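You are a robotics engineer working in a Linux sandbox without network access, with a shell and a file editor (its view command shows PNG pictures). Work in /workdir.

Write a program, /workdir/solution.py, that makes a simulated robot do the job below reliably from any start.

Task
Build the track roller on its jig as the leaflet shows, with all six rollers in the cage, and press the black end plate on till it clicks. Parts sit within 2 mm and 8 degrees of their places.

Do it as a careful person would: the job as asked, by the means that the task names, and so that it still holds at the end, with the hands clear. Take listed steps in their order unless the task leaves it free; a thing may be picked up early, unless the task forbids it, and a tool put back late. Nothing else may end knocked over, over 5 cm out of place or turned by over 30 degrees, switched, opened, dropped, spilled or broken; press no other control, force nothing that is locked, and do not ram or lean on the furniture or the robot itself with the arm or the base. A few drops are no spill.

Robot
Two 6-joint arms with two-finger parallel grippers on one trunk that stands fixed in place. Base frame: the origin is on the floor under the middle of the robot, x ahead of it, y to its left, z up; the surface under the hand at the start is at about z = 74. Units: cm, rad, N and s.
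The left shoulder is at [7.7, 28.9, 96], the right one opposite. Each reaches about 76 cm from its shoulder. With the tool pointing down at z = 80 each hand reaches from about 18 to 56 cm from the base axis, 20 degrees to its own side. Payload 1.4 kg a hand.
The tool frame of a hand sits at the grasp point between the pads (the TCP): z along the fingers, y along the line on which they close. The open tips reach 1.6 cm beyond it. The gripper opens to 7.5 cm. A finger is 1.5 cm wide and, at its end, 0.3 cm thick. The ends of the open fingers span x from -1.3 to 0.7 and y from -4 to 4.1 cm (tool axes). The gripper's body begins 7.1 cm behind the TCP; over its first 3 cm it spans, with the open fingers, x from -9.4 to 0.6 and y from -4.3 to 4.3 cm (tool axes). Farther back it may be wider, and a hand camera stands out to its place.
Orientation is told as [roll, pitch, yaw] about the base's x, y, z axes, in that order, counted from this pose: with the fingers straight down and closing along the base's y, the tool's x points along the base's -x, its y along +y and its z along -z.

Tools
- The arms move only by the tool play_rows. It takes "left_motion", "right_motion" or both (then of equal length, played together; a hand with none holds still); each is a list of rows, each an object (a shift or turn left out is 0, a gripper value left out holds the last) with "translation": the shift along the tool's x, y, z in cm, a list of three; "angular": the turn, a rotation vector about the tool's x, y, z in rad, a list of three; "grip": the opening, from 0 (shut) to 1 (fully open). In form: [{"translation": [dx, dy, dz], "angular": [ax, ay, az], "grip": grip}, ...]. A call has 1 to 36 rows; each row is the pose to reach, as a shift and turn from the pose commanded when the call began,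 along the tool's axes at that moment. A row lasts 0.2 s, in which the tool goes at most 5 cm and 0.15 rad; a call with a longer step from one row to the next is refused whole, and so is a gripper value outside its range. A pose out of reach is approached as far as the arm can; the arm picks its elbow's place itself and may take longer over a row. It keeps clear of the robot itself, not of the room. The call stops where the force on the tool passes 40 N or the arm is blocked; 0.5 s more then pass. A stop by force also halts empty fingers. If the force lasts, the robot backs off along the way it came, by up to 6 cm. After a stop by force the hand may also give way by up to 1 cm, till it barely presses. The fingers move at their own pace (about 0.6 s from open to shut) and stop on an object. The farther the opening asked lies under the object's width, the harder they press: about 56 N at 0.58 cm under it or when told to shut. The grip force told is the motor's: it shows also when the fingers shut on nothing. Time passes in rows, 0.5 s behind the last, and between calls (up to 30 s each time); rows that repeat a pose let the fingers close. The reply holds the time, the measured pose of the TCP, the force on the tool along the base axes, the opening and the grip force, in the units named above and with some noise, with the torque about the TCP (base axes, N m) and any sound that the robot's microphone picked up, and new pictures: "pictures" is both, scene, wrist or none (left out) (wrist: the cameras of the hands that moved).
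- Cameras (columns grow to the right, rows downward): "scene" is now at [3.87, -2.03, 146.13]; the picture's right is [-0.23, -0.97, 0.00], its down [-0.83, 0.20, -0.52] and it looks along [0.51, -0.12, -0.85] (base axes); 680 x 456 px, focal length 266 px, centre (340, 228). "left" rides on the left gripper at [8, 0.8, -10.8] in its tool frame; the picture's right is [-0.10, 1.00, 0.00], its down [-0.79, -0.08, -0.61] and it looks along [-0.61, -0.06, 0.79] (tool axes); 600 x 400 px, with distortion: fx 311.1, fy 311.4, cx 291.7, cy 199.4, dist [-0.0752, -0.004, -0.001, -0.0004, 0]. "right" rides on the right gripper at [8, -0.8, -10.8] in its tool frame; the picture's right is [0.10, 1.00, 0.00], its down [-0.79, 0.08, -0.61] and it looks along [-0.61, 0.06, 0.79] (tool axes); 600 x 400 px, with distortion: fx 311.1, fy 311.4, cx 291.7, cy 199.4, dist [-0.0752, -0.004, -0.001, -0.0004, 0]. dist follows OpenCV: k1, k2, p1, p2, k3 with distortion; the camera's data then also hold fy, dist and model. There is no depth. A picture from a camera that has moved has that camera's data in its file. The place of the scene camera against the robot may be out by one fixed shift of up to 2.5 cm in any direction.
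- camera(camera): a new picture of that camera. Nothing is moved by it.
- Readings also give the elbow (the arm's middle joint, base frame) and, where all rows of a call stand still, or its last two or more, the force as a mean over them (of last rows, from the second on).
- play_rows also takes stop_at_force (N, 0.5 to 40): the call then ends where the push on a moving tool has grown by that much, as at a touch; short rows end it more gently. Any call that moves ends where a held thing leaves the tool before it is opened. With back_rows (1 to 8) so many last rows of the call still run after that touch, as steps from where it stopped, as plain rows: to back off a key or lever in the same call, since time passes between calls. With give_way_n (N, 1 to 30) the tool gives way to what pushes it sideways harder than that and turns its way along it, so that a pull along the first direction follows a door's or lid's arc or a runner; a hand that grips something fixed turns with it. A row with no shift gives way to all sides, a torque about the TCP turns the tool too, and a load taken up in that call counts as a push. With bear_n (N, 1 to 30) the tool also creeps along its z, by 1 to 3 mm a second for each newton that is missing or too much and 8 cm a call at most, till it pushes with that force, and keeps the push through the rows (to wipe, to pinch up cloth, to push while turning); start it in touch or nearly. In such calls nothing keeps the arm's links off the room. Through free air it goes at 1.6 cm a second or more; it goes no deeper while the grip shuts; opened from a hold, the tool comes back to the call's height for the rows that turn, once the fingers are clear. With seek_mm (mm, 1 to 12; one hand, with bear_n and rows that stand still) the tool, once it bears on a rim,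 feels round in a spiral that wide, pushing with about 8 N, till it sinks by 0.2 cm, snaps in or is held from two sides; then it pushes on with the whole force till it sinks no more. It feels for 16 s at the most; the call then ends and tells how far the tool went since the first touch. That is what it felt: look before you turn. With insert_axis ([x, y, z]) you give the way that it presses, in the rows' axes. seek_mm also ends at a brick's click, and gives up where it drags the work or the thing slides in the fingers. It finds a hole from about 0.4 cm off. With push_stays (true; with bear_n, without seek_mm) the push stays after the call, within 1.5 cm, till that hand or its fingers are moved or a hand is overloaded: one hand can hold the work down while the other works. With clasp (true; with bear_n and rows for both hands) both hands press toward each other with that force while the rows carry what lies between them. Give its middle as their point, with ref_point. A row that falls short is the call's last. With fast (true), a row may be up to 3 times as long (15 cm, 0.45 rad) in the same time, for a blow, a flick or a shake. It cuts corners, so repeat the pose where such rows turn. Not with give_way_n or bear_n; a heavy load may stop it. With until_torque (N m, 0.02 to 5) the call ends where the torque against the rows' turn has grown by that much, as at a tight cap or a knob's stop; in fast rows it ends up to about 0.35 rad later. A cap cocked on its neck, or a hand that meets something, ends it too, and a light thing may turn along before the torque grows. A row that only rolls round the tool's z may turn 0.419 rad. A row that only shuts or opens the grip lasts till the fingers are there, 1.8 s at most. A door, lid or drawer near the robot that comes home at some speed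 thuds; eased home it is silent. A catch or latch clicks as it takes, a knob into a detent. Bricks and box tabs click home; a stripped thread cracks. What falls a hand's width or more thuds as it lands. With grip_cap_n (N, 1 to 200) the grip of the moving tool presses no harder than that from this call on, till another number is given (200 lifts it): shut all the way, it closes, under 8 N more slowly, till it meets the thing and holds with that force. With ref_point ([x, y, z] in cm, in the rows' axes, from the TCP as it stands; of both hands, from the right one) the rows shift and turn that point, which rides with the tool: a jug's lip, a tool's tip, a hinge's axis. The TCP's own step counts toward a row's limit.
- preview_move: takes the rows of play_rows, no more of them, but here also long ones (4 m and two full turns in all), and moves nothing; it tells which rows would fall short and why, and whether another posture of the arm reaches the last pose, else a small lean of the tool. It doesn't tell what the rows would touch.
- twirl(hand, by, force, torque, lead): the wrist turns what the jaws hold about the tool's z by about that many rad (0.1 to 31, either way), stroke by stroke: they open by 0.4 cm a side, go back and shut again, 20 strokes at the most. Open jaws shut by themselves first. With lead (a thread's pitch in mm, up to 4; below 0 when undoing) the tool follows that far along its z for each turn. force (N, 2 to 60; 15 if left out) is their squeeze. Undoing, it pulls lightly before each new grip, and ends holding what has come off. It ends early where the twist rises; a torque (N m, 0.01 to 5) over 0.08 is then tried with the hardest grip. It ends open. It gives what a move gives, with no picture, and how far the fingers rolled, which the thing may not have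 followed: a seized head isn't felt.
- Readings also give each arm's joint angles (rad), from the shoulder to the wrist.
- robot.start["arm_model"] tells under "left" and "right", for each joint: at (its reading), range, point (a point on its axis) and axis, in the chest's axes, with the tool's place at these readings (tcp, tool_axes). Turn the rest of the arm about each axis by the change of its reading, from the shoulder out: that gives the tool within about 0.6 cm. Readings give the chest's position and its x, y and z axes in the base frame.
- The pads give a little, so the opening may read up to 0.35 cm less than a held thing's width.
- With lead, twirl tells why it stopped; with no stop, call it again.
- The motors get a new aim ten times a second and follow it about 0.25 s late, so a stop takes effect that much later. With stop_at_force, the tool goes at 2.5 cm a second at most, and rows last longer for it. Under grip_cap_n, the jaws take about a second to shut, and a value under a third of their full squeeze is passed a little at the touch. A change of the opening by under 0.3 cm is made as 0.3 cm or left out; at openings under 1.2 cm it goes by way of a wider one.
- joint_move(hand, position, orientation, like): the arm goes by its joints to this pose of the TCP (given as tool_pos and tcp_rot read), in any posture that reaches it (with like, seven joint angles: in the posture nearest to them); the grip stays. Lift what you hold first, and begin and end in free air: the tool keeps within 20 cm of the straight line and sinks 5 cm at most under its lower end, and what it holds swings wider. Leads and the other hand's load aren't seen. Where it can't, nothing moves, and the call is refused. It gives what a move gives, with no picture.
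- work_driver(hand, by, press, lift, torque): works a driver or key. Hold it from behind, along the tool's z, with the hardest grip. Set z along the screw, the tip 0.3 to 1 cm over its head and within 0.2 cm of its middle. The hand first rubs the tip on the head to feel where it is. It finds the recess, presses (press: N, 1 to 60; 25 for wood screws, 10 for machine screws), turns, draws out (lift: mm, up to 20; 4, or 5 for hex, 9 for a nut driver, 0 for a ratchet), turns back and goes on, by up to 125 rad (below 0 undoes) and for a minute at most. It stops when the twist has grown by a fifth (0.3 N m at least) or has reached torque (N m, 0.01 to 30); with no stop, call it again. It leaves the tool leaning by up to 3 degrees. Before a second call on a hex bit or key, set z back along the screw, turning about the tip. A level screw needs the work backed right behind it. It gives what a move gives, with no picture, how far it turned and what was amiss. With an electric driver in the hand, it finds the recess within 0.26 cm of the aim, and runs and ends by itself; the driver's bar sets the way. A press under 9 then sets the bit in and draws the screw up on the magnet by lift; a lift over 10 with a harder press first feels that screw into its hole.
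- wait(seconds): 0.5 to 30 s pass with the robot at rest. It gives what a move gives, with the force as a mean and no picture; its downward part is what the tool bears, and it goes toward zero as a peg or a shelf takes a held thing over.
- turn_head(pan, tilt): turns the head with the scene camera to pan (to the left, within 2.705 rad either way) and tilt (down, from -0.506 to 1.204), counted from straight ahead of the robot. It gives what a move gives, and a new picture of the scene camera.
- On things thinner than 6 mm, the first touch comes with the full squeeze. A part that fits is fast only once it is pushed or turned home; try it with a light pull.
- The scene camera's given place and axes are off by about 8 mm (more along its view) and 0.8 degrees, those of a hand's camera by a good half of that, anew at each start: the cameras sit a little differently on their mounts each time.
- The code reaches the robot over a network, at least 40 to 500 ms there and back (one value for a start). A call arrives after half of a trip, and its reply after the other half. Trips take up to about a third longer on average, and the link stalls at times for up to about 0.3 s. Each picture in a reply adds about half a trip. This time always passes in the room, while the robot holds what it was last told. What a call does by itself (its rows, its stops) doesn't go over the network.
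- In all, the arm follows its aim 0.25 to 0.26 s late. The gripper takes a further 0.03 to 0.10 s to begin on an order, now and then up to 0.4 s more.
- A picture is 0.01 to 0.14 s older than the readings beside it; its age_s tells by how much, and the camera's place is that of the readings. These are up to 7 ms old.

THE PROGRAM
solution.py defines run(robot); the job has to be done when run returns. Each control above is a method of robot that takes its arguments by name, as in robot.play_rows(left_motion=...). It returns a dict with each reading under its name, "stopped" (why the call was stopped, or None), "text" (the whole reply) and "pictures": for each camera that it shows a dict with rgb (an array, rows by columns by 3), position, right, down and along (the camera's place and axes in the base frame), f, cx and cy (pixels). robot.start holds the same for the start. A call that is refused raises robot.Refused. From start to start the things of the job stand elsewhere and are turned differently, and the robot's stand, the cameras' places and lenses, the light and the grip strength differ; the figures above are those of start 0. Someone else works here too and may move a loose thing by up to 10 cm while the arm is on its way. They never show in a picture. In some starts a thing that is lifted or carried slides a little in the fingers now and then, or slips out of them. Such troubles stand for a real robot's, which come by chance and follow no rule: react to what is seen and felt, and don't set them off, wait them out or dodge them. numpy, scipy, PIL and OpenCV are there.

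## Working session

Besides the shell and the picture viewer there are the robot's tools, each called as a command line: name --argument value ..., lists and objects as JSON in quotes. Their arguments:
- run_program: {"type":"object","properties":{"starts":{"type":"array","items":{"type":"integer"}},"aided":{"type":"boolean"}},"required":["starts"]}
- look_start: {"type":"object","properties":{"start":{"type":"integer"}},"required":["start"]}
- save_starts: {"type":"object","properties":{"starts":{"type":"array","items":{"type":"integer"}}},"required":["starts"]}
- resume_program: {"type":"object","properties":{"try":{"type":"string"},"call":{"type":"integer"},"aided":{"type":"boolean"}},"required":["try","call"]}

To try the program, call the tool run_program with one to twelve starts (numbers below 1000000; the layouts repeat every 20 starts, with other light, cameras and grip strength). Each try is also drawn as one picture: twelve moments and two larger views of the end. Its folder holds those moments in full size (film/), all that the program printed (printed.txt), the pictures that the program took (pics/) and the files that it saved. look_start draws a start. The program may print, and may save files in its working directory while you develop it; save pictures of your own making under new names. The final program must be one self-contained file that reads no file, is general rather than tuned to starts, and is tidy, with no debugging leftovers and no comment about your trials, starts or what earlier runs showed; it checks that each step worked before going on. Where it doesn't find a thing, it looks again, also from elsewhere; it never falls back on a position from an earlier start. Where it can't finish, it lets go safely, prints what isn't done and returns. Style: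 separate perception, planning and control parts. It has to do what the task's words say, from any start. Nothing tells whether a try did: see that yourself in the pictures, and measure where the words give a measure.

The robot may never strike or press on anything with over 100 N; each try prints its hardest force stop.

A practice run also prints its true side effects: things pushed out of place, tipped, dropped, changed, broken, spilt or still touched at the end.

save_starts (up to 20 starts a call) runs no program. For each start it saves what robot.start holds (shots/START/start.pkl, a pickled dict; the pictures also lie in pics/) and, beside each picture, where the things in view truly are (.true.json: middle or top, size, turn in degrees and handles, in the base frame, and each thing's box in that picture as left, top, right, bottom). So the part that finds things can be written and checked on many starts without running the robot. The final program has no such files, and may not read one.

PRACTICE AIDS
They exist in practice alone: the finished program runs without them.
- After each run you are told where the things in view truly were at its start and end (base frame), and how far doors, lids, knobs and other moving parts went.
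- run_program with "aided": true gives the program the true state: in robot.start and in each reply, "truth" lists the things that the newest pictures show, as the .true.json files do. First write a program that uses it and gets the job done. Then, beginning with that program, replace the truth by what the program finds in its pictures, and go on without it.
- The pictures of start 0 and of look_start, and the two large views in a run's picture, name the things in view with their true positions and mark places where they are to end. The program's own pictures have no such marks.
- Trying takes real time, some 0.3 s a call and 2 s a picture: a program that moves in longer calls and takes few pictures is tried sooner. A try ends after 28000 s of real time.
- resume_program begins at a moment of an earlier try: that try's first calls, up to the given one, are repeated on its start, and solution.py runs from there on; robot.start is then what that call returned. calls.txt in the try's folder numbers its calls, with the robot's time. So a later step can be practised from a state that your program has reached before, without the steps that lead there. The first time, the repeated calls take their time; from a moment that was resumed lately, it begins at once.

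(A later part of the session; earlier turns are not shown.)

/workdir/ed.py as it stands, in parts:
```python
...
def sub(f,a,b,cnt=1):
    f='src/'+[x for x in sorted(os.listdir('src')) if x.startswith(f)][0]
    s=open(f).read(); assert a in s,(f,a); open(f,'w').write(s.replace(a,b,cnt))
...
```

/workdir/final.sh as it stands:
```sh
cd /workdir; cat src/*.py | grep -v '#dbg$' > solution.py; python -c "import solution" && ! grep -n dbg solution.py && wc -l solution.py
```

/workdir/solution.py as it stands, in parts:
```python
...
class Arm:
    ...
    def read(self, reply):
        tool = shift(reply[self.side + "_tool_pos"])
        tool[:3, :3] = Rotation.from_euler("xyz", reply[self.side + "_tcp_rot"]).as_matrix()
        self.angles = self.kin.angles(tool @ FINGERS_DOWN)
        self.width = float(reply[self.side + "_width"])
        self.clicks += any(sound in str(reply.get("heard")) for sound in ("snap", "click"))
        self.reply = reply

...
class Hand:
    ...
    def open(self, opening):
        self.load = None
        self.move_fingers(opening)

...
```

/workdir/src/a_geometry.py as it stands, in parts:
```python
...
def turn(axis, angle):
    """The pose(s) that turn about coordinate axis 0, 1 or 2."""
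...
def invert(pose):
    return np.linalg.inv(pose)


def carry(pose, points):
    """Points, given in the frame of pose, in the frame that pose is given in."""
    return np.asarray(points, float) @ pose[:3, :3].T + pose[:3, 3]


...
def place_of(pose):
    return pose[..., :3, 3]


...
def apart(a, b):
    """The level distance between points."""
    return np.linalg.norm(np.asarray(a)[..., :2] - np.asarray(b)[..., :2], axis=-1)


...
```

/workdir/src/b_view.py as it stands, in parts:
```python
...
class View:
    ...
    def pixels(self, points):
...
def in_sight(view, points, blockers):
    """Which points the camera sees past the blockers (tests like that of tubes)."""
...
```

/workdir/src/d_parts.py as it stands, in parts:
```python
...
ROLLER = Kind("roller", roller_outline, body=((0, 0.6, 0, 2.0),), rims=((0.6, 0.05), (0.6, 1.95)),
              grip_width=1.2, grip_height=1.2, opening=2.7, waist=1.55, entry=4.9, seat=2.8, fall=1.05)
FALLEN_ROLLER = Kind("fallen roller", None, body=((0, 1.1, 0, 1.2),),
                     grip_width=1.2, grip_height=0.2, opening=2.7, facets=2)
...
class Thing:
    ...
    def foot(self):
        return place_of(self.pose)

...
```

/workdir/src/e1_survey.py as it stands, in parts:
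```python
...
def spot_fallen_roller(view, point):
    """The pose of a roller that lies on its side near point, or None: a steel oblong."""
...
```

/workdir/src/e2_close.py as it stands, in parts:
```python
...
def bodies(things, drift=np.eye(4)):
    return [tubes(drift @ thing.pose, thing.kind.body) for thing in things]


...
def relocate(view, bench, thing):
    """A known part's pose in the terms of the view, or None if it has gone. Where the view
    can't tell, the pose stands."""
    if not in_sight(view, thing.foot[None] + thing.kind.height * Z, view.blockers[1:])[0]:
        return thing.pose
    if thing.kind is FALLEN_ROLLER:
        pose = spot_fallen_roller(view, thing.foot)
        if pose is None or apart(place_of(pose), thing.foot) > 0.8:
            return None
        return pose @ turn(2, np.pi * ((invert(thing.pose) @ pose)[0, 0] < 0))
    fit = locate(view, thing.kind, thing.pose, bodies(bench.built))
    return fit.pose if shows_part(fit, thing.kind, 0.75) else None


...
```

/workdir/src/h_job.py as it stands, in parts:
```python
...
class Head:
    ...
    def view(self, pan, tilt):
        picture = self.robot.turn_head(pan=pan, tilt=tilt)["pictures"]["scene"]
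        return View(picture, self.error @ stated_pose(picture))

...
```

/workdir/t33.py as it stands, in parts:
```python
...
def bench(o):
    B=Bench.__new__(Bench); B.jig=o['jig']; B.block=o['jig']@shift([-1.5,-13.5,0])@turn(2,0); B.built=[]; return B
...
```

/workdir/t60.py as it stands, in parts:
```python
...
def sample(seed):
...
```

View /workdir/a.png

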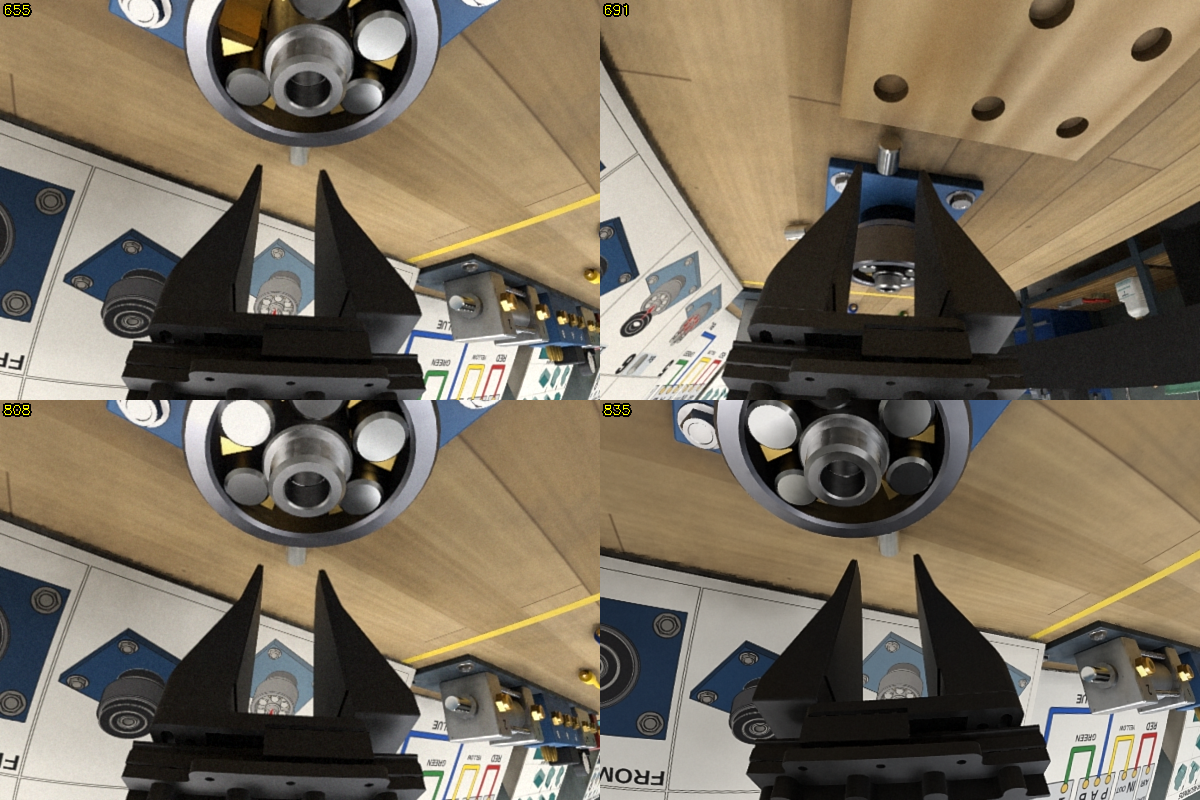

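```bash
cd /workdir; cat ed.py; python - <<'E'
from ed import *
sub('e2','''    if not in_sight(view, thing.foot[None] + thing.kind.height * Z, view.blockers[1:])[0]:
        return thing.pose
    if thing.kind is FALLEN_ROLLER:
        pose = spot_fallen_roller(view, thing.foot)
        if pose is None or apart(place_of(pose), thing.foot) > 0.8:
            return None
        return pose @ turn(2, np.pi * ((invert(thing.pose) @ pose)[0, 0] < 0))
''','''    top = thing.foot + thing.kind.height * Z
    if not in_sight(view, top[None], view.blockers[1:] + bodies(bench.built))[0]:
        return thing.pose
    if thing.kind is FALLEN_ROLLER:
        pose = spot_fallen_roller(view, thing.foot)
        if pose is not None and apart(place_of(pose), thing.foot) < 0.8:
            return pose @ turn(2, np.pi * ((invert(thing.pose) @ pose)[0, 0] < 0))
        spine = carry(thing.pose, np.linspace(-0.7 * X, 0.7 * X, 8) + ROLLER.radius * Z)
        return thing.pose if view.sample(view.mirror, view.pixels(spine)).mean() > 0.5 else None
''')
E
cat src/c_jig.py src/e3_astray.py
```

```text
import os; os.chdir('/workdir')
def sub(f,a,b,cnt=1):
    f='src/'+[x for x in sorted(os.listdir('src')) if x.startswith(f)][0]
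    s=open(f).read(); assert a in s,(f,a); open(f,'w').write(s.replace(a,b,cnt))
def between(f,a,b,new):
    f='src/'+[x for x in sorted(os.listdir('src')) if x.startswith(f)][0]
    s=open(f).read(); i=s.index(a); j=s.index(b,i) if b else len(s); open(f,'w').write(s[:i]+new+s[j:])

# ======================================================================================
# Perception: the jig
# ======================================================================================

PLATE_TOP = TABLE + 0.8
PLATE_HALF = (4.55, 5.15)
WASHERS = np.array([(x, y, 0) for x in (-3.5, 3.5) for y in (-4.1, 4.1)])


def spot_jig(view, middle, reach):
    """The jig's rough pose (at the table's level), or None: a blue plate with a dark
    boss, on bare wood."""
    grid = Grid(middle, reach, 0.3)
    pixels = view.pixels(grid.points(PLATE_TOP))
    hue, light = view.sample(view.hue, pixels), view.sample(view.light, pixels)
    seen = view.shows(pixels)
    blue = ramp(hue, 0.7, 0.95) * seen
    wood = ramp(-np.abs(hue), -0.45, -0.25) * ramp(light, 0.2, 0.4) * seen
    boss = grid.mean_over(ramp(hue, 0.9, 1.3) + wood, lambda x, y: np.hypot(x, y) < 1.7, 2)
    best = (0.2, None)
    for yaw in np.radians(np.arange(-90, 90, 5)):
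        def beyond(x, y):
            along, across = x * np.cos(yaw) + y * np.sin(yaw), y * np.cos(yaw) - x * np.sin(yaw)
            return np.maximum(np.abs(along) - PLATE_HALF[0], np.abs(across) - PLATE_HALF[1])
        inside = grid.mean_over(
            blue, lambda x, y: ramp(-beyond(x, y), -0.3, 0.3) * (np.hypot(x, y) > 3.3), 9)
        around = grid.mean_over(
            wood - blue, lambda x, y: ramp(-np.abs(beyond(x, y) - 0.8), -1.0, -0.4), 9)
        score = inside * np.maximum(around, 0) * (1 - boss)
        cell = np.unravel_index(np.argmax(score), score.shape)
        if score[cell] > best[0]:
            best = (score[cell], upright(np.r_[grid.xy[cell], TABLE], yaw))
    return best[1]


JIG_BODY = ((0, 2.1, 0.8, 1.9), (0, 0.45, 1.9, 3.8))
BOLT_BODY = ((0, 0.85, 0, 0.97), (0, 0.6, 0, 1.4))


def off_bolts(jig, points):
    """The level distance from points to the nearest of the jig's bolts."""
    return np.min([apart(points, bolt) for bolt in carry(jig, WASHERS)], axis=0)


def jig_outline(eye):
    edges = [ring_edge(eye, 2.176, 0.8, "near", COOL, 1, 60),
             ring_edge(eye, 2.176, 1.92, "far", COOL, 1, 60)]
    for out, along, (depth, half) in ((X, Y, PLATE_HALF), (Y, X, PLATE_HALF[::-1])):
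        for way in (out, -out):
            middle = way * (depth + 0.063 * (eye @ way > depth)) + 0.8 * Z
            ends = 0.94 * half * along
            edges.append(line_edge(middle - ends, middle + ends, way, COOL, -1, 26))
    for washer in WASHERS:
        edges += [ring_edge(eye, 0.85, 0.8, "near", HUE, 1, 16, washer),
                  ring_edge(eye, 0.85, 0.97, "far", HUE, 1, 16, washer)]
    return np.vstack(edges)


def find_jig(view):
    """The jig's pose in a view of the whole bench, or None."""
    rough = spot_jig(view, (42, 0), 32)
    if rough is None:
        return None
    fitter = OutlineFitter(view, jig_outline, JIG_BODY)
    fit = max((fitter.fit(rough @ turn(2, angle), [1, 1, 1.2, 0.01, 0.01, 0.1], windows=(2, 2, 1.5, 1.5))
               for angle in (0, np.pi / 2)), key=lambda fit: fit.support)
    return fit.pose if fit.support > 0.55 else None


def sight_jig_roughly(view, jig, anywhere):
    """How the jig shows to a camera whose pose is only roughly known; None if it doesn't."""
    guess = spot_jig(view, place_of(jig), 14) if anywhere else jig
    if guess is None:
        return None
    guess = upright(place_of(guess), heading_of(jig) + wrap(heading_of(guess) - heading_of(jig), np.pi / 2))
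    fit = OutlineFitter(view, jig_outline, JIG_BODY).fit(
        guess, [2, 2, 1.5, 0.06, 0.06, 0.08], 2.0, (-1, 0, 1), (8, 6, 4, 3, 2, 2))
    return fit if fit.support > 0.6 else None

# ======================================================================================
# Perception: the robot itself
# ======================================================================================

TIP = 1.6
TIP_FRONT, TIP_BACK = 0.6, -0.5
FULL_OPENING = 7.5
PLATFORM, PLATFORM_TOP = 16.0, 85.5


def finger_back(z):
    """The x of a finger's slanted edge."""
    return np.interp(z, [-4.7, -3.8, -2.7, TIP], [-9.4, -6.45, -4.95, TIP_BACK])


def finger_thickness(z):
    return np.interp(z, [-6.0, -2.0, TIP], [2.6, 1.0, 0.3])


def hand_blocker(tool, width, margin=0.15):
    """Tells of points whether they lie in the hand."""
    to_local = invert(tool)

    def contains(points):
        x, y, z = np.moveaxis(carry(to_local, points), -1, 0)
        depth = np.abs(y) - width / 2
        finger = ((z < TIP + margin) & (x > finger_back(z) - 1.5 * margin) & (depth > -margin)
                  & (depth < finger_thickness(z) + margin))
        return (x < TIP_FRONT + margin) & (finger | (z < -5.2) & (np.abs(y) < 7))
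    return contains


def off_platform(points):
    """How far points of the base frame keep from the slab that carries the arms."""
    return beyond_box(points[..., ::2] - (0, PLATFORM_TOP - 2.75), (PLATFORM, 2.75))


def fingers_outline(eye):
    edges = []
    for out in (Y, -Y):
        front, back = (x * X + out * FULL_OPENING / 2 + TIP * Z for x in (TIP_FRONT, TIP_BACK))
        corner = front + 0.3 * out
        edges += [line_edge(front, back, -out, LIGHT, 1, 8),
                  line_edge(back, back + [-2.3, 0, -2.23] + 0.075 * out, -out, LIGHT, 1, 8),
                  line_edge(front + 0.07 * out, corner - 0.07 * out, X, LIGHT, 1, 5),
                  line_edge(corner, corner + 0.27 * out - 1.5 * Z, out, LIGHT, 1, 10)]
    return np.vstack(edges)


def find_fingers(pictures, mount):
    """The camera's true pose on the tool, from pictures of the open fingers, or None."""
    blend = dict(pictures[0], rgb=np.mean([picture["rgb"] for picture in pictures], axis=0))
    fit = OutlineFitter(View(blend, mount), fingers_outline).fit(
        np.eye(4), [0.5, 0.5, 0.5, 0.005, 0.005, 0.005], 1.6, np.arange(-1.2, 1.3, 0.3),
        (4, 3, 2, 2, 2))
    return invert(fit.pose) @ mount if fit.support > 0.7 else None


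class ArmModel:
    """Where a tool truly is at given motor angles, as learned from sights of the jig.

    The errors are, in order: joint offsets (6), joint sag under gravity (6), a shift of
    the arm's base (3), and a turn of the camera on its mount about the fingertips (3).
    origin: where the base frame lies in the room, going by the tool's readings.
    """

    USUAL = np.r_[np.zeros(9), 0.009, 0.006, np.zeros(7)]
    SPREAD = np.r_[0.02, 0.015, 0.02, 0.045, 0.035, 0.045, 1e-4, 0.001, 0.002, 0.005, 0.007, 1e-4,
                   1.8, 1.5, 0.5, 0.005, 0.005, 0.005]
    PLAY = np.diag(np.square([0.07, 0.07, 0.04, 0.004, 0.004, 0.004]))

    def __init__(self, kin, mount):
        self.kin, self.bare_mount = kin, mount
        self.errors = self.USUAL.copy()
        self.sights, self.origin = [], np.zeros(3)

    def mount(self, errors=None):
        twist = (self.errors if errors is None else errors)[15:]
        return swivel(TIP * Z, nudge(np.r_[0, 0, 0, twist])) @ self.bare_mount

    def bend(self, angles, errors, torques=None):
        torques = self.kin.weight_torques(angles) if torques is None else torques
        return errors[:6] + errors[6:12] * torques

    def tool(self, angles):
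        return shift(self.errors[12:15]) @ self.kin.tool(angles + self.bend(angles, self.errors))

    def camera(self, angles):
        return self.tool(angles) @ self.mount()

    def angles(self, tool):
        """The motor angles that truly put the tool at the given pose(s)."""
        true = self.kin.angles(shift(-self.errors[12:15]) @ tool)
        return true - self.bend(true - self.errors[:6], self.errors)

    def in_platform(self, points):
        return off_platform(points - self.origin) < 0.2

    def on_base(self, tools, points):
        """Where points that ride with the tool poses are in the base frame: truly, and as
        the motors reckon."""
        return np.stack([carried(tools, points) - self.origin,
                         carried(self.kin.tool(self.angles(tools)), points)])

    def learn(self, angles, jig, fit):
        """Takes in that the camera, posed by this model, saw the jig as fit says."""
        weight = np.linalg.cholesky(np.linalg.inv(fit.doubt + self.PLAY)).T
        self.sights.append((angles, invert(self.camera(angles)) @ fit.pose, weight))
        angles, seen, weights = (np.array(column) for column in zip(*self.sights))
        torques = self.kin.weight_torques(angles)

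        def misfit(scaled):
            errors = self.USUAL + scaled * self.SPREAD
            tools = self.kin.tool(angles + self.bend(angles, errors, torques))
            off = invert(jig) @ shift(errors[12:15]) @ tools @ self.mount(errors) @ seen
            steps = np.c_[place_of(off), Rotation.from_matrix(off[:, :3, :3]).as_rotvec()]
            return np.r_[np.einsum("nij,nj->ni", weights, steps).ravel(), scaled]
        best = least_squares(misfit, (self.errors - self.USUAL) / self.SPREAD, loss="soft_l1",
                             f_scale=2.5)
        self.errors = self.USUAL + best.x * self.SPREAD
        self.origin = place_of(self.tool(angles) - self.kin.tool(angles)).mean(0)

# ======================================================================================
# Perception: parts that have fallen askew
# ======================================================================================

def edge_field(view, bench):
    """At each pixel an edge's clarity (0 to 1), as a complex number turned by twice the
    angle of the edge's normal. The edges of the jig and the work are left out."""
    field = 0
    for channel, faintest in ((np.sqrt(view.light + 0.05), 0.02), (view.hue, 0.06)):
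        across, down = (ndimage.gaussian_filter(channel, 0.8, order) for order in ((0, 1), (1, 0)))
        field = field + ((across + 1j * down) / faintest) ** 2
    strength, known = np.abs(field) + 1e-6, np.zeros_like(field)
    cores = [tubes(thing.pose, thing.kind.core) for thing in bench.built] + [tubes(bench.jig, JIG_BODY)]
    for pose, outline in [(bench.jig, jig_outline)] + [(thing.pose, thing.kind.contour) for thing in bench.built]:
        _, pixels, normals, _ = OutlineFitter(view, outline, (), cores).lay_out(pose)
        for step in range(-3, 4):
            columns, rows = np.rint(pixels + step * normals[:, ::-1] * [1, -1]).astype(int).T
            known[rows, columns] = (normals @ [1, 1j]) ** 2
    known = 4 * ndimage.gaussian_filter(known, 1.3)
    explained = ramp((field * known.conj()).real / strength / np.maximum(np.abs(known), 1), 0.3, 0.7)
    return field / (1 + strength) * strength / ndimage.maximum_filter(strength, 3) * (1 - explained)


class Silhouettes:
    """How a part shows from any angle to its axis. Points are complex numbers about its
    middle, with its axis along the real ones: first those on its edges, then some within."""

    ON_EDGES, WITHIN, STEP = 48, 16, np.radians(3)

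    def __init__(self, kind):
        aspects = [self.aspect(kind, angle) for angle in np.arange(self.STEP / 2, np.pi + self.STEP, self.STEP)]
        self.points, self.normals, lengths = (np.array(column, np.complex64) for column in zip(*aspects))
        self.weights = np.sqrt(lengths.real / lengths.real.mean())

    def aspect(self, kind, angle):
        """The points, their edges' normals (at twice their angles), and the edges' length."""
        frame = shift(kind.height / 2 * Z) @ turn(1, angle)
        eye = carry(frame, 20 * Z)
        rows = kind.contour(eye)
        rays = rows[:, None, :3] + unit(eye - rows[:, None, :3]) * np.arange(0.05, 7, 0.05)[:, None]
        rows = rows[~tubes(np.eye(4), kind.core)(rays).any(1)]
        points, further = (local @ [-1, 1j, 0] / (1 - local[:, 2] / 20) for local in (
            carry(invert(frame), rows[:, :3] + way) for way in (0, 0.1 * rows[:, 3:6])))
        lengths = np.cumsum(np.abs(further - points))
        chosen = np.searchsorted(lengths, (np.arange(self.ON_EDGES) + 0.5) / self.ON_EDGES * lengths[-1])
        spots = np.random.default_rng(0).uniform(-1.4, 1.4, (600, 3)) * (X + Y) * kind.radius
        rays = carry(frame, spots[:, None] + np.arange(-3, 3, 0.1)[:, None] * Z)
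        within = spots[tubes(np.eye(4), kind.bulk)(rays).any(1)] @ [-1, 1j, 0]
        return (np.r_[points[chosen], np.resize(within, self.WITHIN)],
                -np.exp(2j * np.angle(further - points))[chosen], lengths[-1])

    def scores(self, view, edges, off_colour, middles, axes):
        """How well a view bears out the part with each of the middles and axes. Edges that
        all run one way count for nothing."""
        ahead = unit(view.eye - middles)
        aspect = (np.arccos(np.clip((ahead * axes).sum(1), -1, 1)) / self.STEP).astype(int)
        side = unit(np.cross(axes, ahead))
        origin, up, right = ((view.pixels(middles + way) @ [1, 1j]).astype(np.complex64)[:, None]
                             for way in (0, np.cross(ahead, side), side))
        pixels = origin + (up - origin) * self.points[aspect].real + (right - origin) * self.points[aspect].imag
        columns, rows = (np.clip(part + 0.5, 0, size - 1).astype(np.int32)
                         for part, size in zip((pixels.real, pixels.imag), view.size))
        normals, count = self.normals[aspect] * np.exp(2j * np.angle(up - origin)), self.ON_EDGES
        support = (edges[rows[:, :count], columns[:, :count]] * normals.conj()).real
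        return (self.weights[aspect] * (support.mean(1) - np.abs((support * normals).mean(1)))
                - 0.15 * off_colour[rows[:, count:], columns[:, count:]].mean(1))


class Rummage:
    """Finds a part that lies at any lean, from several views. Many random poses compete
    and are bettered step by step, while the pictures' edges are blurred ever less."""

    # How many poses go on, the blur in pixels, and the length of their steps.
    ROUNDS = ((6000, 3.0, 0.18), (3000, 2.5, 0.15), (1500, 2.0, 0.12), (800, 1.5, 0.09),
              (400, 1.2, 0.06), (200, 0.8, 0.05), (200, 0.6, 0.03), (200, 0.6, 0.02))

    def __init__(self, views, bench, kind):
        self.views, self.bench, self.kind, self.silhouettes = views, bench, kind, Silhouettes(kind)
        self.rng = np.random.default_rng(0)
        self.edges, self.off_colours, self.found = [], [], []
        for view in views:
            shown = np.pad(view.unblocked[2:-2, 2:-2], 2)
            colour = {CAGE: view.brass, ROLLER: view.steel}.get(kind, view.mirror)
            self.edges.append((edge_field(view, bench) * shown).astype(np.complex64))
            self.off_colours.append((1 - colour) * shown + 0.5 * (1 - shown))

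    def poses(self, middles, axes):
        """Poses with these middles and axes, whose y is level."""
        leaning = turn(2, np.arctan2(axes[:, 1], axes[:, 0])) @ turn(1, np.arccos(np.clip(axes[:, 2], -1, 1)))
        return shift(middles) @ leaning @ shift(-self.kind.height / 2 * Z)

    def guesses(self, point, reach, count=400000):
        """Middles and axes at which the part could rest on the bench or the work."""
        kind, random = self.kind, self.rng.random
        axes = unit(self.rng.normal(size=(count, 3)))
        middles = point * (X + Y) + reach * random((count, 1)) * spoke(2 * np.pi * random(count))
        lowest = np.max([radius * np.hypot(*axes.T[:2]) - (z - kind.height / 2) * axes[:, 2]
                         for radius, z in kind.corners], axis=0)
        lift = np.where(apart(middles, self.bench.axis) < kind.radius + 2.2, 5.2 * random(count), 1.2 * random(count) ** 2)
        return middles + (TABLE + lowest + lift)[:, None] * Z, axes

    def scores(self, middles, axes, edges):
        batches = np.array_split(np.arange(len(middles)), len(middles) // 4000 + 1)
        return np.concatenate([np.mean([self.silhouettes.scores(*sight, middles[batch], axes[batch])
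                                        for sight in zip(self.views, edges, self.off_colours)], axis=0)
                               for batch in batches])

    def penalties(self, middles, axes, play):
        """For reaching into the bench or the work by more than play, and for touching nothing."""
        depths = self.bench.depths(carried(self.poses(middles, axes), self.kind.skin)).max(1)
        return (0.5 * np.maximum(depths - play, 0) + 0.2 * np.maximum(-depths - play - 0.2, 0)
                + self.ruled_out(middles))

    def ruled_out(self, middles):
        """Where something has been found before, or a bolt or a larger part would pass for a roller."""
        spots = [apart(middles, thing.middle) < self.kind.radius for thing in self.found]
        if self.kind is ROLLER:
            spots += [off_bolts(self.bench.jig, middles) < 0.9] + [
                apart(middles, thing.foot) < thing.kind.radius
                for thing in self.bench.obstacles() if thing.part is not ROLLER]
        return np.any(spots + [np.zeros(len(middles), bool)], axis=0)

    def best(self, point, reach):
        """The likeliest thing within reach of the point, apart from those found before."""
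        middles, axes = self.guesses(point, reach)
        scale = np.sqrt(max(self.kind.radius, 1.2) / 2.6)
        for count, blur, step in self.ROUNDS:
            edges = [ndimage.gaussian_filter(field, scale * blur) * max(scale * blur, 1) ** 0.7 for field in self.edges]
            scores, play = self.scores(middles, axes, edges), 0.15 + 1.7 * step
            best = np.argsort(self.ruled_out(middles) - scores)[:4 * count]
            scores[best] -= self.penalties(middles[best], axes[best], play)
            best = best[np.argsort(-scores[best])[:count]]
            middles, axes, scores = middles[best], axes[best], scores[best]
            for _ in range(16):
                moved = middles + step * scale * self.rng.normal(size=middles.shape)
                turned = unit(axes + 0.5 * step / scale * self.rng.normal(size=axes.shape))
                trials = self.scores(moved, turned, edges)
                trials[trials > scores] -= self.penalties(moved[trials > scores], turned[trials > scores], play)
                better = trials > scores
                middles[better], axes[better], scores[better] = moved[better], turned[better], trials[better]
        if self.kind in (TYRE, ROLLER):
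            axes *= np.sign(axes[:, 2:])
        thing = Thing(self.kind, self.poses(middles, axes)[scores.argmax()], float(scores.max()))
        dbg('rummage', self.kind.name, thing.score, thing.middle - self.bench.axis, np.degrees(lean_of(thing.pose))) #dbg
        self.found.append(thing)
        return thing
```

```bash
cd /workdir; sh final.sh; awk 'length>110{print FILENAME": "FNR": "length}' solution.py | wc -l;  awk 'length>100' solution.py | wc -l; awk 'length>120{print FNR": "length": "$0}' solution.py; python - <<'E'
import ast,re
src=open('/workdir/solution.py').read(); t=ast.parse(src)
names=set()
for n in ast.walk(t):
    if isinstance(n,(ast.FunctionDef,ast.ClassDef)): names.add(n.name)
    if isinstance(n,(ast.Import,ast.ImportFrom)):
        for a in n.names: names.add(a.asname or a.name)
    if isinstance(n,ast.Assign):
        for tg in n.targets:
            for m in ast.walk(tg):
                if isinstance(m,ast.Name): names.add(m.id)
                if isinstance(m,ast.Attribute): names.add(m.attr)
for n in sorted(names):
    if len(re.findall(r'\b'+n+r'\b',src))<2: print('unused',n)
for f in ast.walk(t):
    if isinstance(f,ast.FunctionDef):
        used={m.id for m in ast.walk(f) if isinstance(m,ast.Name) and isinstance(m.ctx,ast.Load)}
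        for a in f.args.args:
            if a.arg not in used and a.arg!='self': print('unused arg',f.name,a.arg)
        for m in ast.walk(f):
            if isinstance(m,ast.Name) and isinstance(m.ctx,ast.Store) and m.id not in used and m.id!='_': print('unused local',f.name,m.id)
E
cat dev.py
```

```text
2722 solution.py
26
97
1464: 123:         lift = np.where(apart(middles, self.bench.axis) < kind.radius + 2.2, 5.2 * random(count), 1.2 * random(count) ** 2)
1600: 122:         contorted = 0.5 * angles[0, :, 4] ** 2 + 5 * ramp(-angles[0, :, 1], 0.35, 0.55) * ramp(angles[0, :, 2], 1.9, 2.15)
1844: 128:         tallest = max([kind.height for kind in PARTS if bench.missing(kind) - (load is not None and kind is load.kind)] + [2.0])
unused arg fingers_outline eye
unused arg prong_tips_outline eye
unused local search pixels

import pickle, time, traceback
np.set_printoptions(precision=2,suppress=True,linewidth=170)
class Log:
    def __init__(s,robot):
        s.r=robot; s.start=robot.start; s.Refused=robot.Refused; s.n=0; s.log=[(0,'start',{},s.strip(robot.start))]; s.lines=[]
    def strip(s,d):
        d=dict(d); d['pictures']={c:{k:(cv2.imencode('.png',v,[cv2.IMWRITE_PNG_COMPRESSION,1])[1] if k=='rgb' else v) for k,v in p.items()} for c,p in (d.get('pictures') or {}).items()}; d['tag']=None; return d
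    def __getattr__(s,n):
        def f(*a,**kw):
            s.n+=1; d=getattr(s.r,n)(*a,**kw); s.log.append((s.n,n,kw,s.strip(d)))
            if d.get('stopped'): dbg('STOPPED',d['stopped'])
            return d
        return f
def fmt(a):
    if isinstance(a,(float,np.floating)): return '%.2f'%a
    if isinstance(a,(list,tuple)): return '['+' '.join(fmt(x) for x in a)+']'
    if isinstance(a,np.ndarray): return '['+' '.join('%.1f'%x for x in a.ravel())+']'
    return str(a)
def dbg(*a,**kw):
    d=LOG.log[-1][3]
    if 'fits' in kw: d.setdefault('fits',[]).extend(kw.pop('fits'))
    d.update(kw)
    if a: LOG.lines.append('%d '%LOG.n+' '.join(fmt(x) for x in a))
job_run=run
def run(robot):
    global LOG
    LOG=Log(robot)
    try: job_run(LOG)
    except Exception: dbg(traceback.format_exc()); print(traceback.format_exc()[-600:])
    finally:
        pickle.dump(LOG.log,open('log.pkl','wb')); open('dbg.txt','w').write('\n'.join(LOG.lines)+'\n')
```

```bash
cd /workdir; grep -vn '#dbg$' src/*.py | awk -F: '{l=$0; sub(/^[^:]*:[^:]*:/,"",l); if (length(l)>100) print}' | sed 's/^src\///'
```

```text
b_view.py:30:    but regardless of brightness. green: beyond the wood's share. The blockers tell what stands in the camera's way.
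b_view.py:259:        slope = 2 * ndimage.gaussian_filter1d(self.values(rows, spots, cv2.INTER_CUBIC), 1.4, order=1)
b_view.py:264:        before, here, after, peak = (a[np.arange(len(rows)), best] for a in (before, here, after, peaks))
b_view.py:265:        offset = steps[4:-4][best] + 0.25 * (before - after) / np.minimum(before - 2 * here + after, -1e-6)
c_jig.py:66:    fit = max((fitter.fit(rough @ turn(2, angle), [1, 1, 1.2, 0.01, 0.01, 0.1], windows=(2, 2, 1.5, 1.5))
c_jig.py:76:    guess = upright(place_of(guess), heading_of(jig) + wrap(heading_of(guess) - heading_of(jig), np.pi / 2))
d_parts.py:27:    edges = [ring_edge(eye, 1.1, 0.3, "near", COOL, -1, 36), ring_edge(eye, 1.1, 0, "far", COOL, -1, 36),
d_parts.py:33:                      line_edge(waist[k] - 1.1 * Z, waist[k], np.cross(Z, eye - waist[k]), LIGHT, 0, 3)]
d_parts.py:51:    return np.vstack([ring_edge(eye, 1.5, 0.8, "all", LIGHT, 1), ring_edge(eye, 1.7, 0.8, "all", LIGHT, -1),
d_parts.py:52:                      ring_edge(eye, 2.58, 0.78, "far", LIGHT, 0), ring_edge(eye, 2.58, 0.02, "near", LIGHT, 0)])
d_parts.py:115:        return np.vstack([radius * spoke(np.arange(12) * np.pi / 6) + z * Z for radius, z in self.corners + walls])
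d_parts.py:119:        return np.vstack([ring_edge(eye, radius, z, "all", LIGHT, 0, int(60 * radius)) for radius, z in self.rims]
d_parts.py:129:            grip_width=4.3, grip_height=0.65, opening=6.0, waist=0.25, facets=6, entry=5.7, seat=2.5)
d_parts.py:134:              grip_width=1.2, grip_height=1.2, opening=2.7, waist=1.55, entry=4.9, seat=2.8, fall=1.05)
d_parts.py:178:        return Thing(ROLLER, self.pose @ shift([-ROLLER.height / 2, 0, ROLLER.radius]) @ turn(1, np.pi / 2))
e1_survey.py:19:                total, count = total + shown * view.sample(getattr(view, feature), pixels), count + shown
e1_survey.py:54:            return alone * ramp(all_round("brass", 0.8, 1.2, 2.2) - ring("brass", 0.8, 3, 4) / 2, 0, 0.35)
e1_survey.py:56:            return alone * all_round("steel", 2.35, 2.45, 2.85) * ramp(-ring("steel", 2.35, 0, 2), -0.8, -0.3)
e1_survey.py:59:            return alone * all_round("steel", 0.5, 1.8, 2.4) * (1 - ndimage.maximum_filter(white_ring, 5))
e1_survey.py:81:    holes = np.maximum(ramp(darker, 0, 0.4), filled) * (1 - above.ring("foreign", BLOCK_HEIGHT, 0.9, 2.5)) ** 3
e1_survey.py:95:    steel = ndimage.binary_opening(above.layer("steel", point[2] - TABLE + 1.05) > 0.5, iterations=3)
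e1_survey.py:182:        for pose, body in ([(self.jig, JIG_BODY)] + [(pose, BOLT_BODY) for pose in self.jig @ shift(WASHERS)]
e1_survey.py:185:            depths += [np.min([outer - radius, radius - (inner or -outer), z - foot, top - z], axis=0)
e1_survey.py:203:        return np.maximum(6.5 * others, np.minimum(slope, 27) * (leaflets & (foreign | self.scenery)))
e1_survey.py:209:                     & (beyond_box(carry(invert(self.jig), cells), PLATE_HALF) > 0.5) & above.in_plain_view(1.2))
e1_survey.py:217:        bare = above.in_plain_view(1.2) & (ndimage.maximum_filter(above.ring("mirror", 2.0, 0, 0.45), 9) < 0.2)
e1_survey.py:231:                                             (ROLLER, 0, 2.0, beside), (FALLEN_ROLLER, 0, 1.0, beside)):
e1_survey.py:237:                                  if other.part is not ROLLER or apart(other.foot, thing.foot) > 1.1]
e1_survey.py:238:                if not any(overlap(thing, other) and self.credit(other) > 0.5 for other in self.loose):
e1_survey.py:282:            thing.kind is not ROLLER or apart(thing.foot, place_of(pocket)) > 0.8 for thing in self.built)]
e1_survey.py:300:        foot = np.r_[(thing.foot if thing.kind is ROLLER else self.axis)[:2], TABLE + thing.kind.seat]
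e1_survey.py:315:        return [thing for thing in self.loose if thing.sure or thing in likely or self.credit(thing) > 0.7]
e1_survey.py:320:                  Solid(self.jig, (0, 0), 2.2, TABLE + 2.0), Solid(self.jig, (0, 0), 0.5, TABLE + 3.9)]
e2_close.py:59:    foot = bench.ground(min(peaks, key=lambda peak: apart(peak.foot, thing.foot) - 3 * peak.score).foot)
e2_close.py:68:    if kind is ROLLER and not (has_plain_top(view, fit.pose, view.mirror) and stands_alone(view, fit.pose)):
e2_close.py:115:        fit = max((fit_part(view, kind, start, spread, reach, blockers=blockers) for start in starts),
e2_close.py:118:        if shows_part(fit, kind, share) and (not small or round_top(view, view.mirror, fit.pose).mean() > 0.65):
e2_close.py:137:    fit = max((fitter.fit(cage @ turn(2, angle), [0.05, 0.05, 0.01, 0.002, 0.002, 0.1], windows=(3, 2, 2))
e2_close.py:140:    return wrap(heading_of(invert(cage) @ fit.pose), np.pi / 3) * (fit.support > 0.62 and fit.seen > 0.6)
e2_close.py:150:                           blockers=bodies(thing for thing in bench.built if thing.kind is not ROLLER))
e2_close.py:163:    turned = thing.kind is CAGE and abs(wrap(heading_of(invert(seat) @ thing.pose), np.pi / 3)) > 0.11
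e3_astray.py:14:    cores = [tubes(thing.pose, thing.kind.core) for thing in bench.built] + [tubes(bench.jig, JIG_BODY)]
e3_astray.py:15:    for pose, outline in [(bench.jig, jig_outline)] + [(thing.pose, thing.kind.contour) for thing in bench.built]:
e3_astray.py:21:    explained = ramp((field * known.conj()).real / strength / np.maximum(np.abs(known), 1), 0.3, 0.7)
e3_astray.py:32:        aspects = [self.aspect(kind, angle) for angle in np.arange(self.STEP / 2, np.pi + self.STEP, self.STEP)]
e3_astray.py:33:        self.points, self.normals, lengths = (np.array(column, np.complex64) for column in zip(*aspects))
e3_astray.py:46:        chosen = np.searchsorted(lengths, (np.arange(self.ON_EDGES) + 0.5) / self.ON_EDGES * lengths[-1])
e3_astray.py:61:        pixels = origin + (up - origin) * self.points[aspect].real + (right - origin) * self.points[aspect].imag
e3_astray.py:90:        leaning = turn(2, np.arctan2(axes[:, 1], axes[:, 0])) @ turn(1, np.arccos(np.clip(axes[:, 2], -1, 1)))
e3_astray.py:100:        lift = np.where(apart(middles, self.bench.axis) < kind.radius + 2.2, 5.2 * random(count), 1.2 * random(count) ** 2)
e3_astray.py:106:                                        for sight in zip(self.views, edges, self.off_colours)], axis=0)
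e3_astray.py:116:        """Where something has been found before, or a bolt or a larger part would pass for a roller."""
e3_astray.py:129:            edges = [ndimage.gaussian_filter(field, scale * blur) * max(scale * blur, 1) ** 0.7 for field in self.edges]
e3_astray.py:139:                trials[trials > scores] -= self.penalties(moved[trials > scores], turned[trials > scores], play)
e3_astray.py:141:                middles[better], axes[better], scores[better] = moved[better], turned[better], trials[better]
f_plan.py:36:    return float(np.max((PLATFORM + 2.3 - spots[..., 0])[spots[..., 2] < PLATFORM_TOP + 0.5], initial=0))
f_plan.py:53:    return hand_pose(foot - ahead[..., None] * spoke(yaw) + (kind.grip_height + below)[..., None] * Z,
f_plan.py:90:        contorted = 0.5 * angles[0, :, 4] ** 2 + 5 * ramp(-angles[0, :, 1], 0.35, 0.55) * ramp(angles[0, :, 2], 1.9, 2.15)
f_plan.py:103:            true, reckoned = off_platform(self.models[side].on_base(shift(height * way_up(tools)) @ tools, points))
f_plan.py:112:        rays = point + (place_of(tools @ model.mount())[:, None] - point) * np.linspace(0.1, 1, 25)[:, None]
f_plan.py:163:                    best = Move(take[k] + put[k], side, (take_yaws[k], TILTS[k]), (put_yaws[k], TILTS[k]), goal)
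f_plan.py:171:            take, take_yaws = self.grasp_costs(side, FALLEN_ROLLER, thing.pose, first, ROLLER.opening, thing)
f_plan.py:175:                    put = self.cost(side, tools, ROLLER.opening, thing) + 0.03 * apart(spot, thing.foot)
f_plan.py:187:        reach = np.min([np.abs(apart(cells, model.kin.base) - 38) for model in self.models.values()], axis=0)
f_plan.py:190:        worth = np.minimum(room, 8) - 0.5 * np.maximum(reach - 4, 0) - 0.1 * apart(cells, thing.foot)
f_plan.py:201:            shoulder = min((model.kin.base for model in self.models.values()), key=lambda base: apart(base, spot))
f_plan.py:205:                self.grasp_costs(side, thing.kind, goal, RIGHTING_TILTS[:, 0], ROLLER.opening, thing)[0].min()
f_plan.py:223:        dislike = np.select([skew < 0.12, lengthwise], [3 * (upright_tilts - 0.1) ** 2 + 20 * skew, 12], np.inf)
f_plan.py:224:        dislike += np.interp(bites, (-0.2, 0.2, 0.7), (30 if small else np.inf, 3, 0)) + 8 * np.abs(slides)
f_plan.py:226:        tools = hand_pose(grips, yaws, tilts) @ shift(np.outer(bites - TIP, Z) + np.outer(slides, X))
f_plan.py:228:        costs = {side: dislike + self.cost(side, tools, rescue_opening(kind), thing) for side in self.models}
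f_plan.py:241:        room = np.min([solid.beyond(track) for solid in self.bench.solids(thing) if solid.top > foot[2]], axis=0)
f_plan.py:243:        dislike = 3 * np.maximum(3 - room[-1], 0) + 0.3 * lengths + 3 * np.abs(sides) + 4 * (tilts - 0.1) ** 2
f_plan.py:244:        tools = hand_pose(foot + sides[:, None] * np.cross(Z, ahead), ways + turns, tilts) @ shift(-TIP * Z)
f_plan.py:247:        costs = {side: dislike[free] + np.max([self.cost(side, poses, 0, thing) for poses in strokes], axis=0)
f_plan.py:253:        yaws, tilts = grid_of(np.radians(np.arange(0, 360, 20)), np.radians(np.arange(-70, 76, 2.5)))
f_plan.py:269:        costs = np.tile(dislike[likely], len(spots)) + self.cost(side, tools, rescue_opening(load.kind))
f_plan.py:275:        tools = hand_pose(self.bench.axis + (END_PLATE.seat + END_PLATE.height + TIP) * Z, yaws, 0 * yaws)
f_plan.py:276:        costs = {side: self.cost(side, shift(0.6 * Z) @ tools, PRESS_OPENING) + 0.5 * (side != last_side)
f_plan.py:304:            tools[side] = self.aimed(side, point, yaws, tilts, ranges[:, None] * (Z + np.outer(slopes, Y)))
f_plan.py:309:                           + sum(4 * ramp(-np.linalg.norm(eyes - eye, axis=1), -12, -4) for eye in avoid)
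f_plan.py:329:        count = int(max(np.abs(end - start).max() / 0.07, 1.2 * np.linalg.norm(place_of(last - first)) / 2.2)) + 2
f_plan.py:334:        tallest = max([kind.height for kind in PARTS if bench.missing(kind) - (load is not None and kind is load.kind)] + [2.0])
f_plan.py:335:        roof = TABLE + np.maximum(bench.grid.lookup(ndimage.maximum_filter(bench.heights, 11), spots), tallest)
f_plan.py:357:    """The tool pose(s) in which a fallen roller, taken at first_tilt, stands on its edge at spot."""
g_arm.py:76:            self.send([step_between(start, pose) for pose in self.kin.tool(np.array(part))], **options)
g_arm.py:78:            short = "out of reach" in self.reply["text"] and np.abs(self.angles - self.command).max() > 0.06
g_arm.py:152:            raise Mishap(f"the {self.side} arm was stopped: {self.arm.reply['stopped'] or 'out of reach'}")
g_arm.py:186:        self.follow(self.line(self.arm.goal, start, 0.8) + self.arm.rows_between(start, top - wind_up, 1.0)
g_arm.py:187:                    + [top - share * wind_up for share in (1, 0.6, 0.25, 0)] + self.line(top, end, 0.4), learn)
g_arm.py:193:            if apart(carry(self.tool, TIP * Z), carry(tool, TIP * Z)) < tolerance * (1 + attempt / 3):
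h_job.py:137:        view = self.mover.look_at(thing.foot + thing.kind.height * Z, without=thing, avoid=bench.vain_looks(thing))
h_job.py:257:        twice = [thing for thing in amiss if sum(apart(thing.foot, other.foot) < 0.4 for other in amiss) > 1]
h_job.py:407:        self.mover.approach(shift(above + (0.9 if kind is ROLLER else 0.3) * Z) @ goal @ invert(hand.load.pose))
h_job.py:479:            loose = self.lower(self.align(goal, loose)) or kind is ROLLER and self.feel_height() < -0.4
h_job.py:654:        missing = [f"{self.bench.missing(kind)} x {kind.name}" for kind in PARTS if self.bench.missing(kind)]
h_job.py:655:        return f"not fitted: {', '.join(missing)}" if missing else "the end plate is not pressed home"
```

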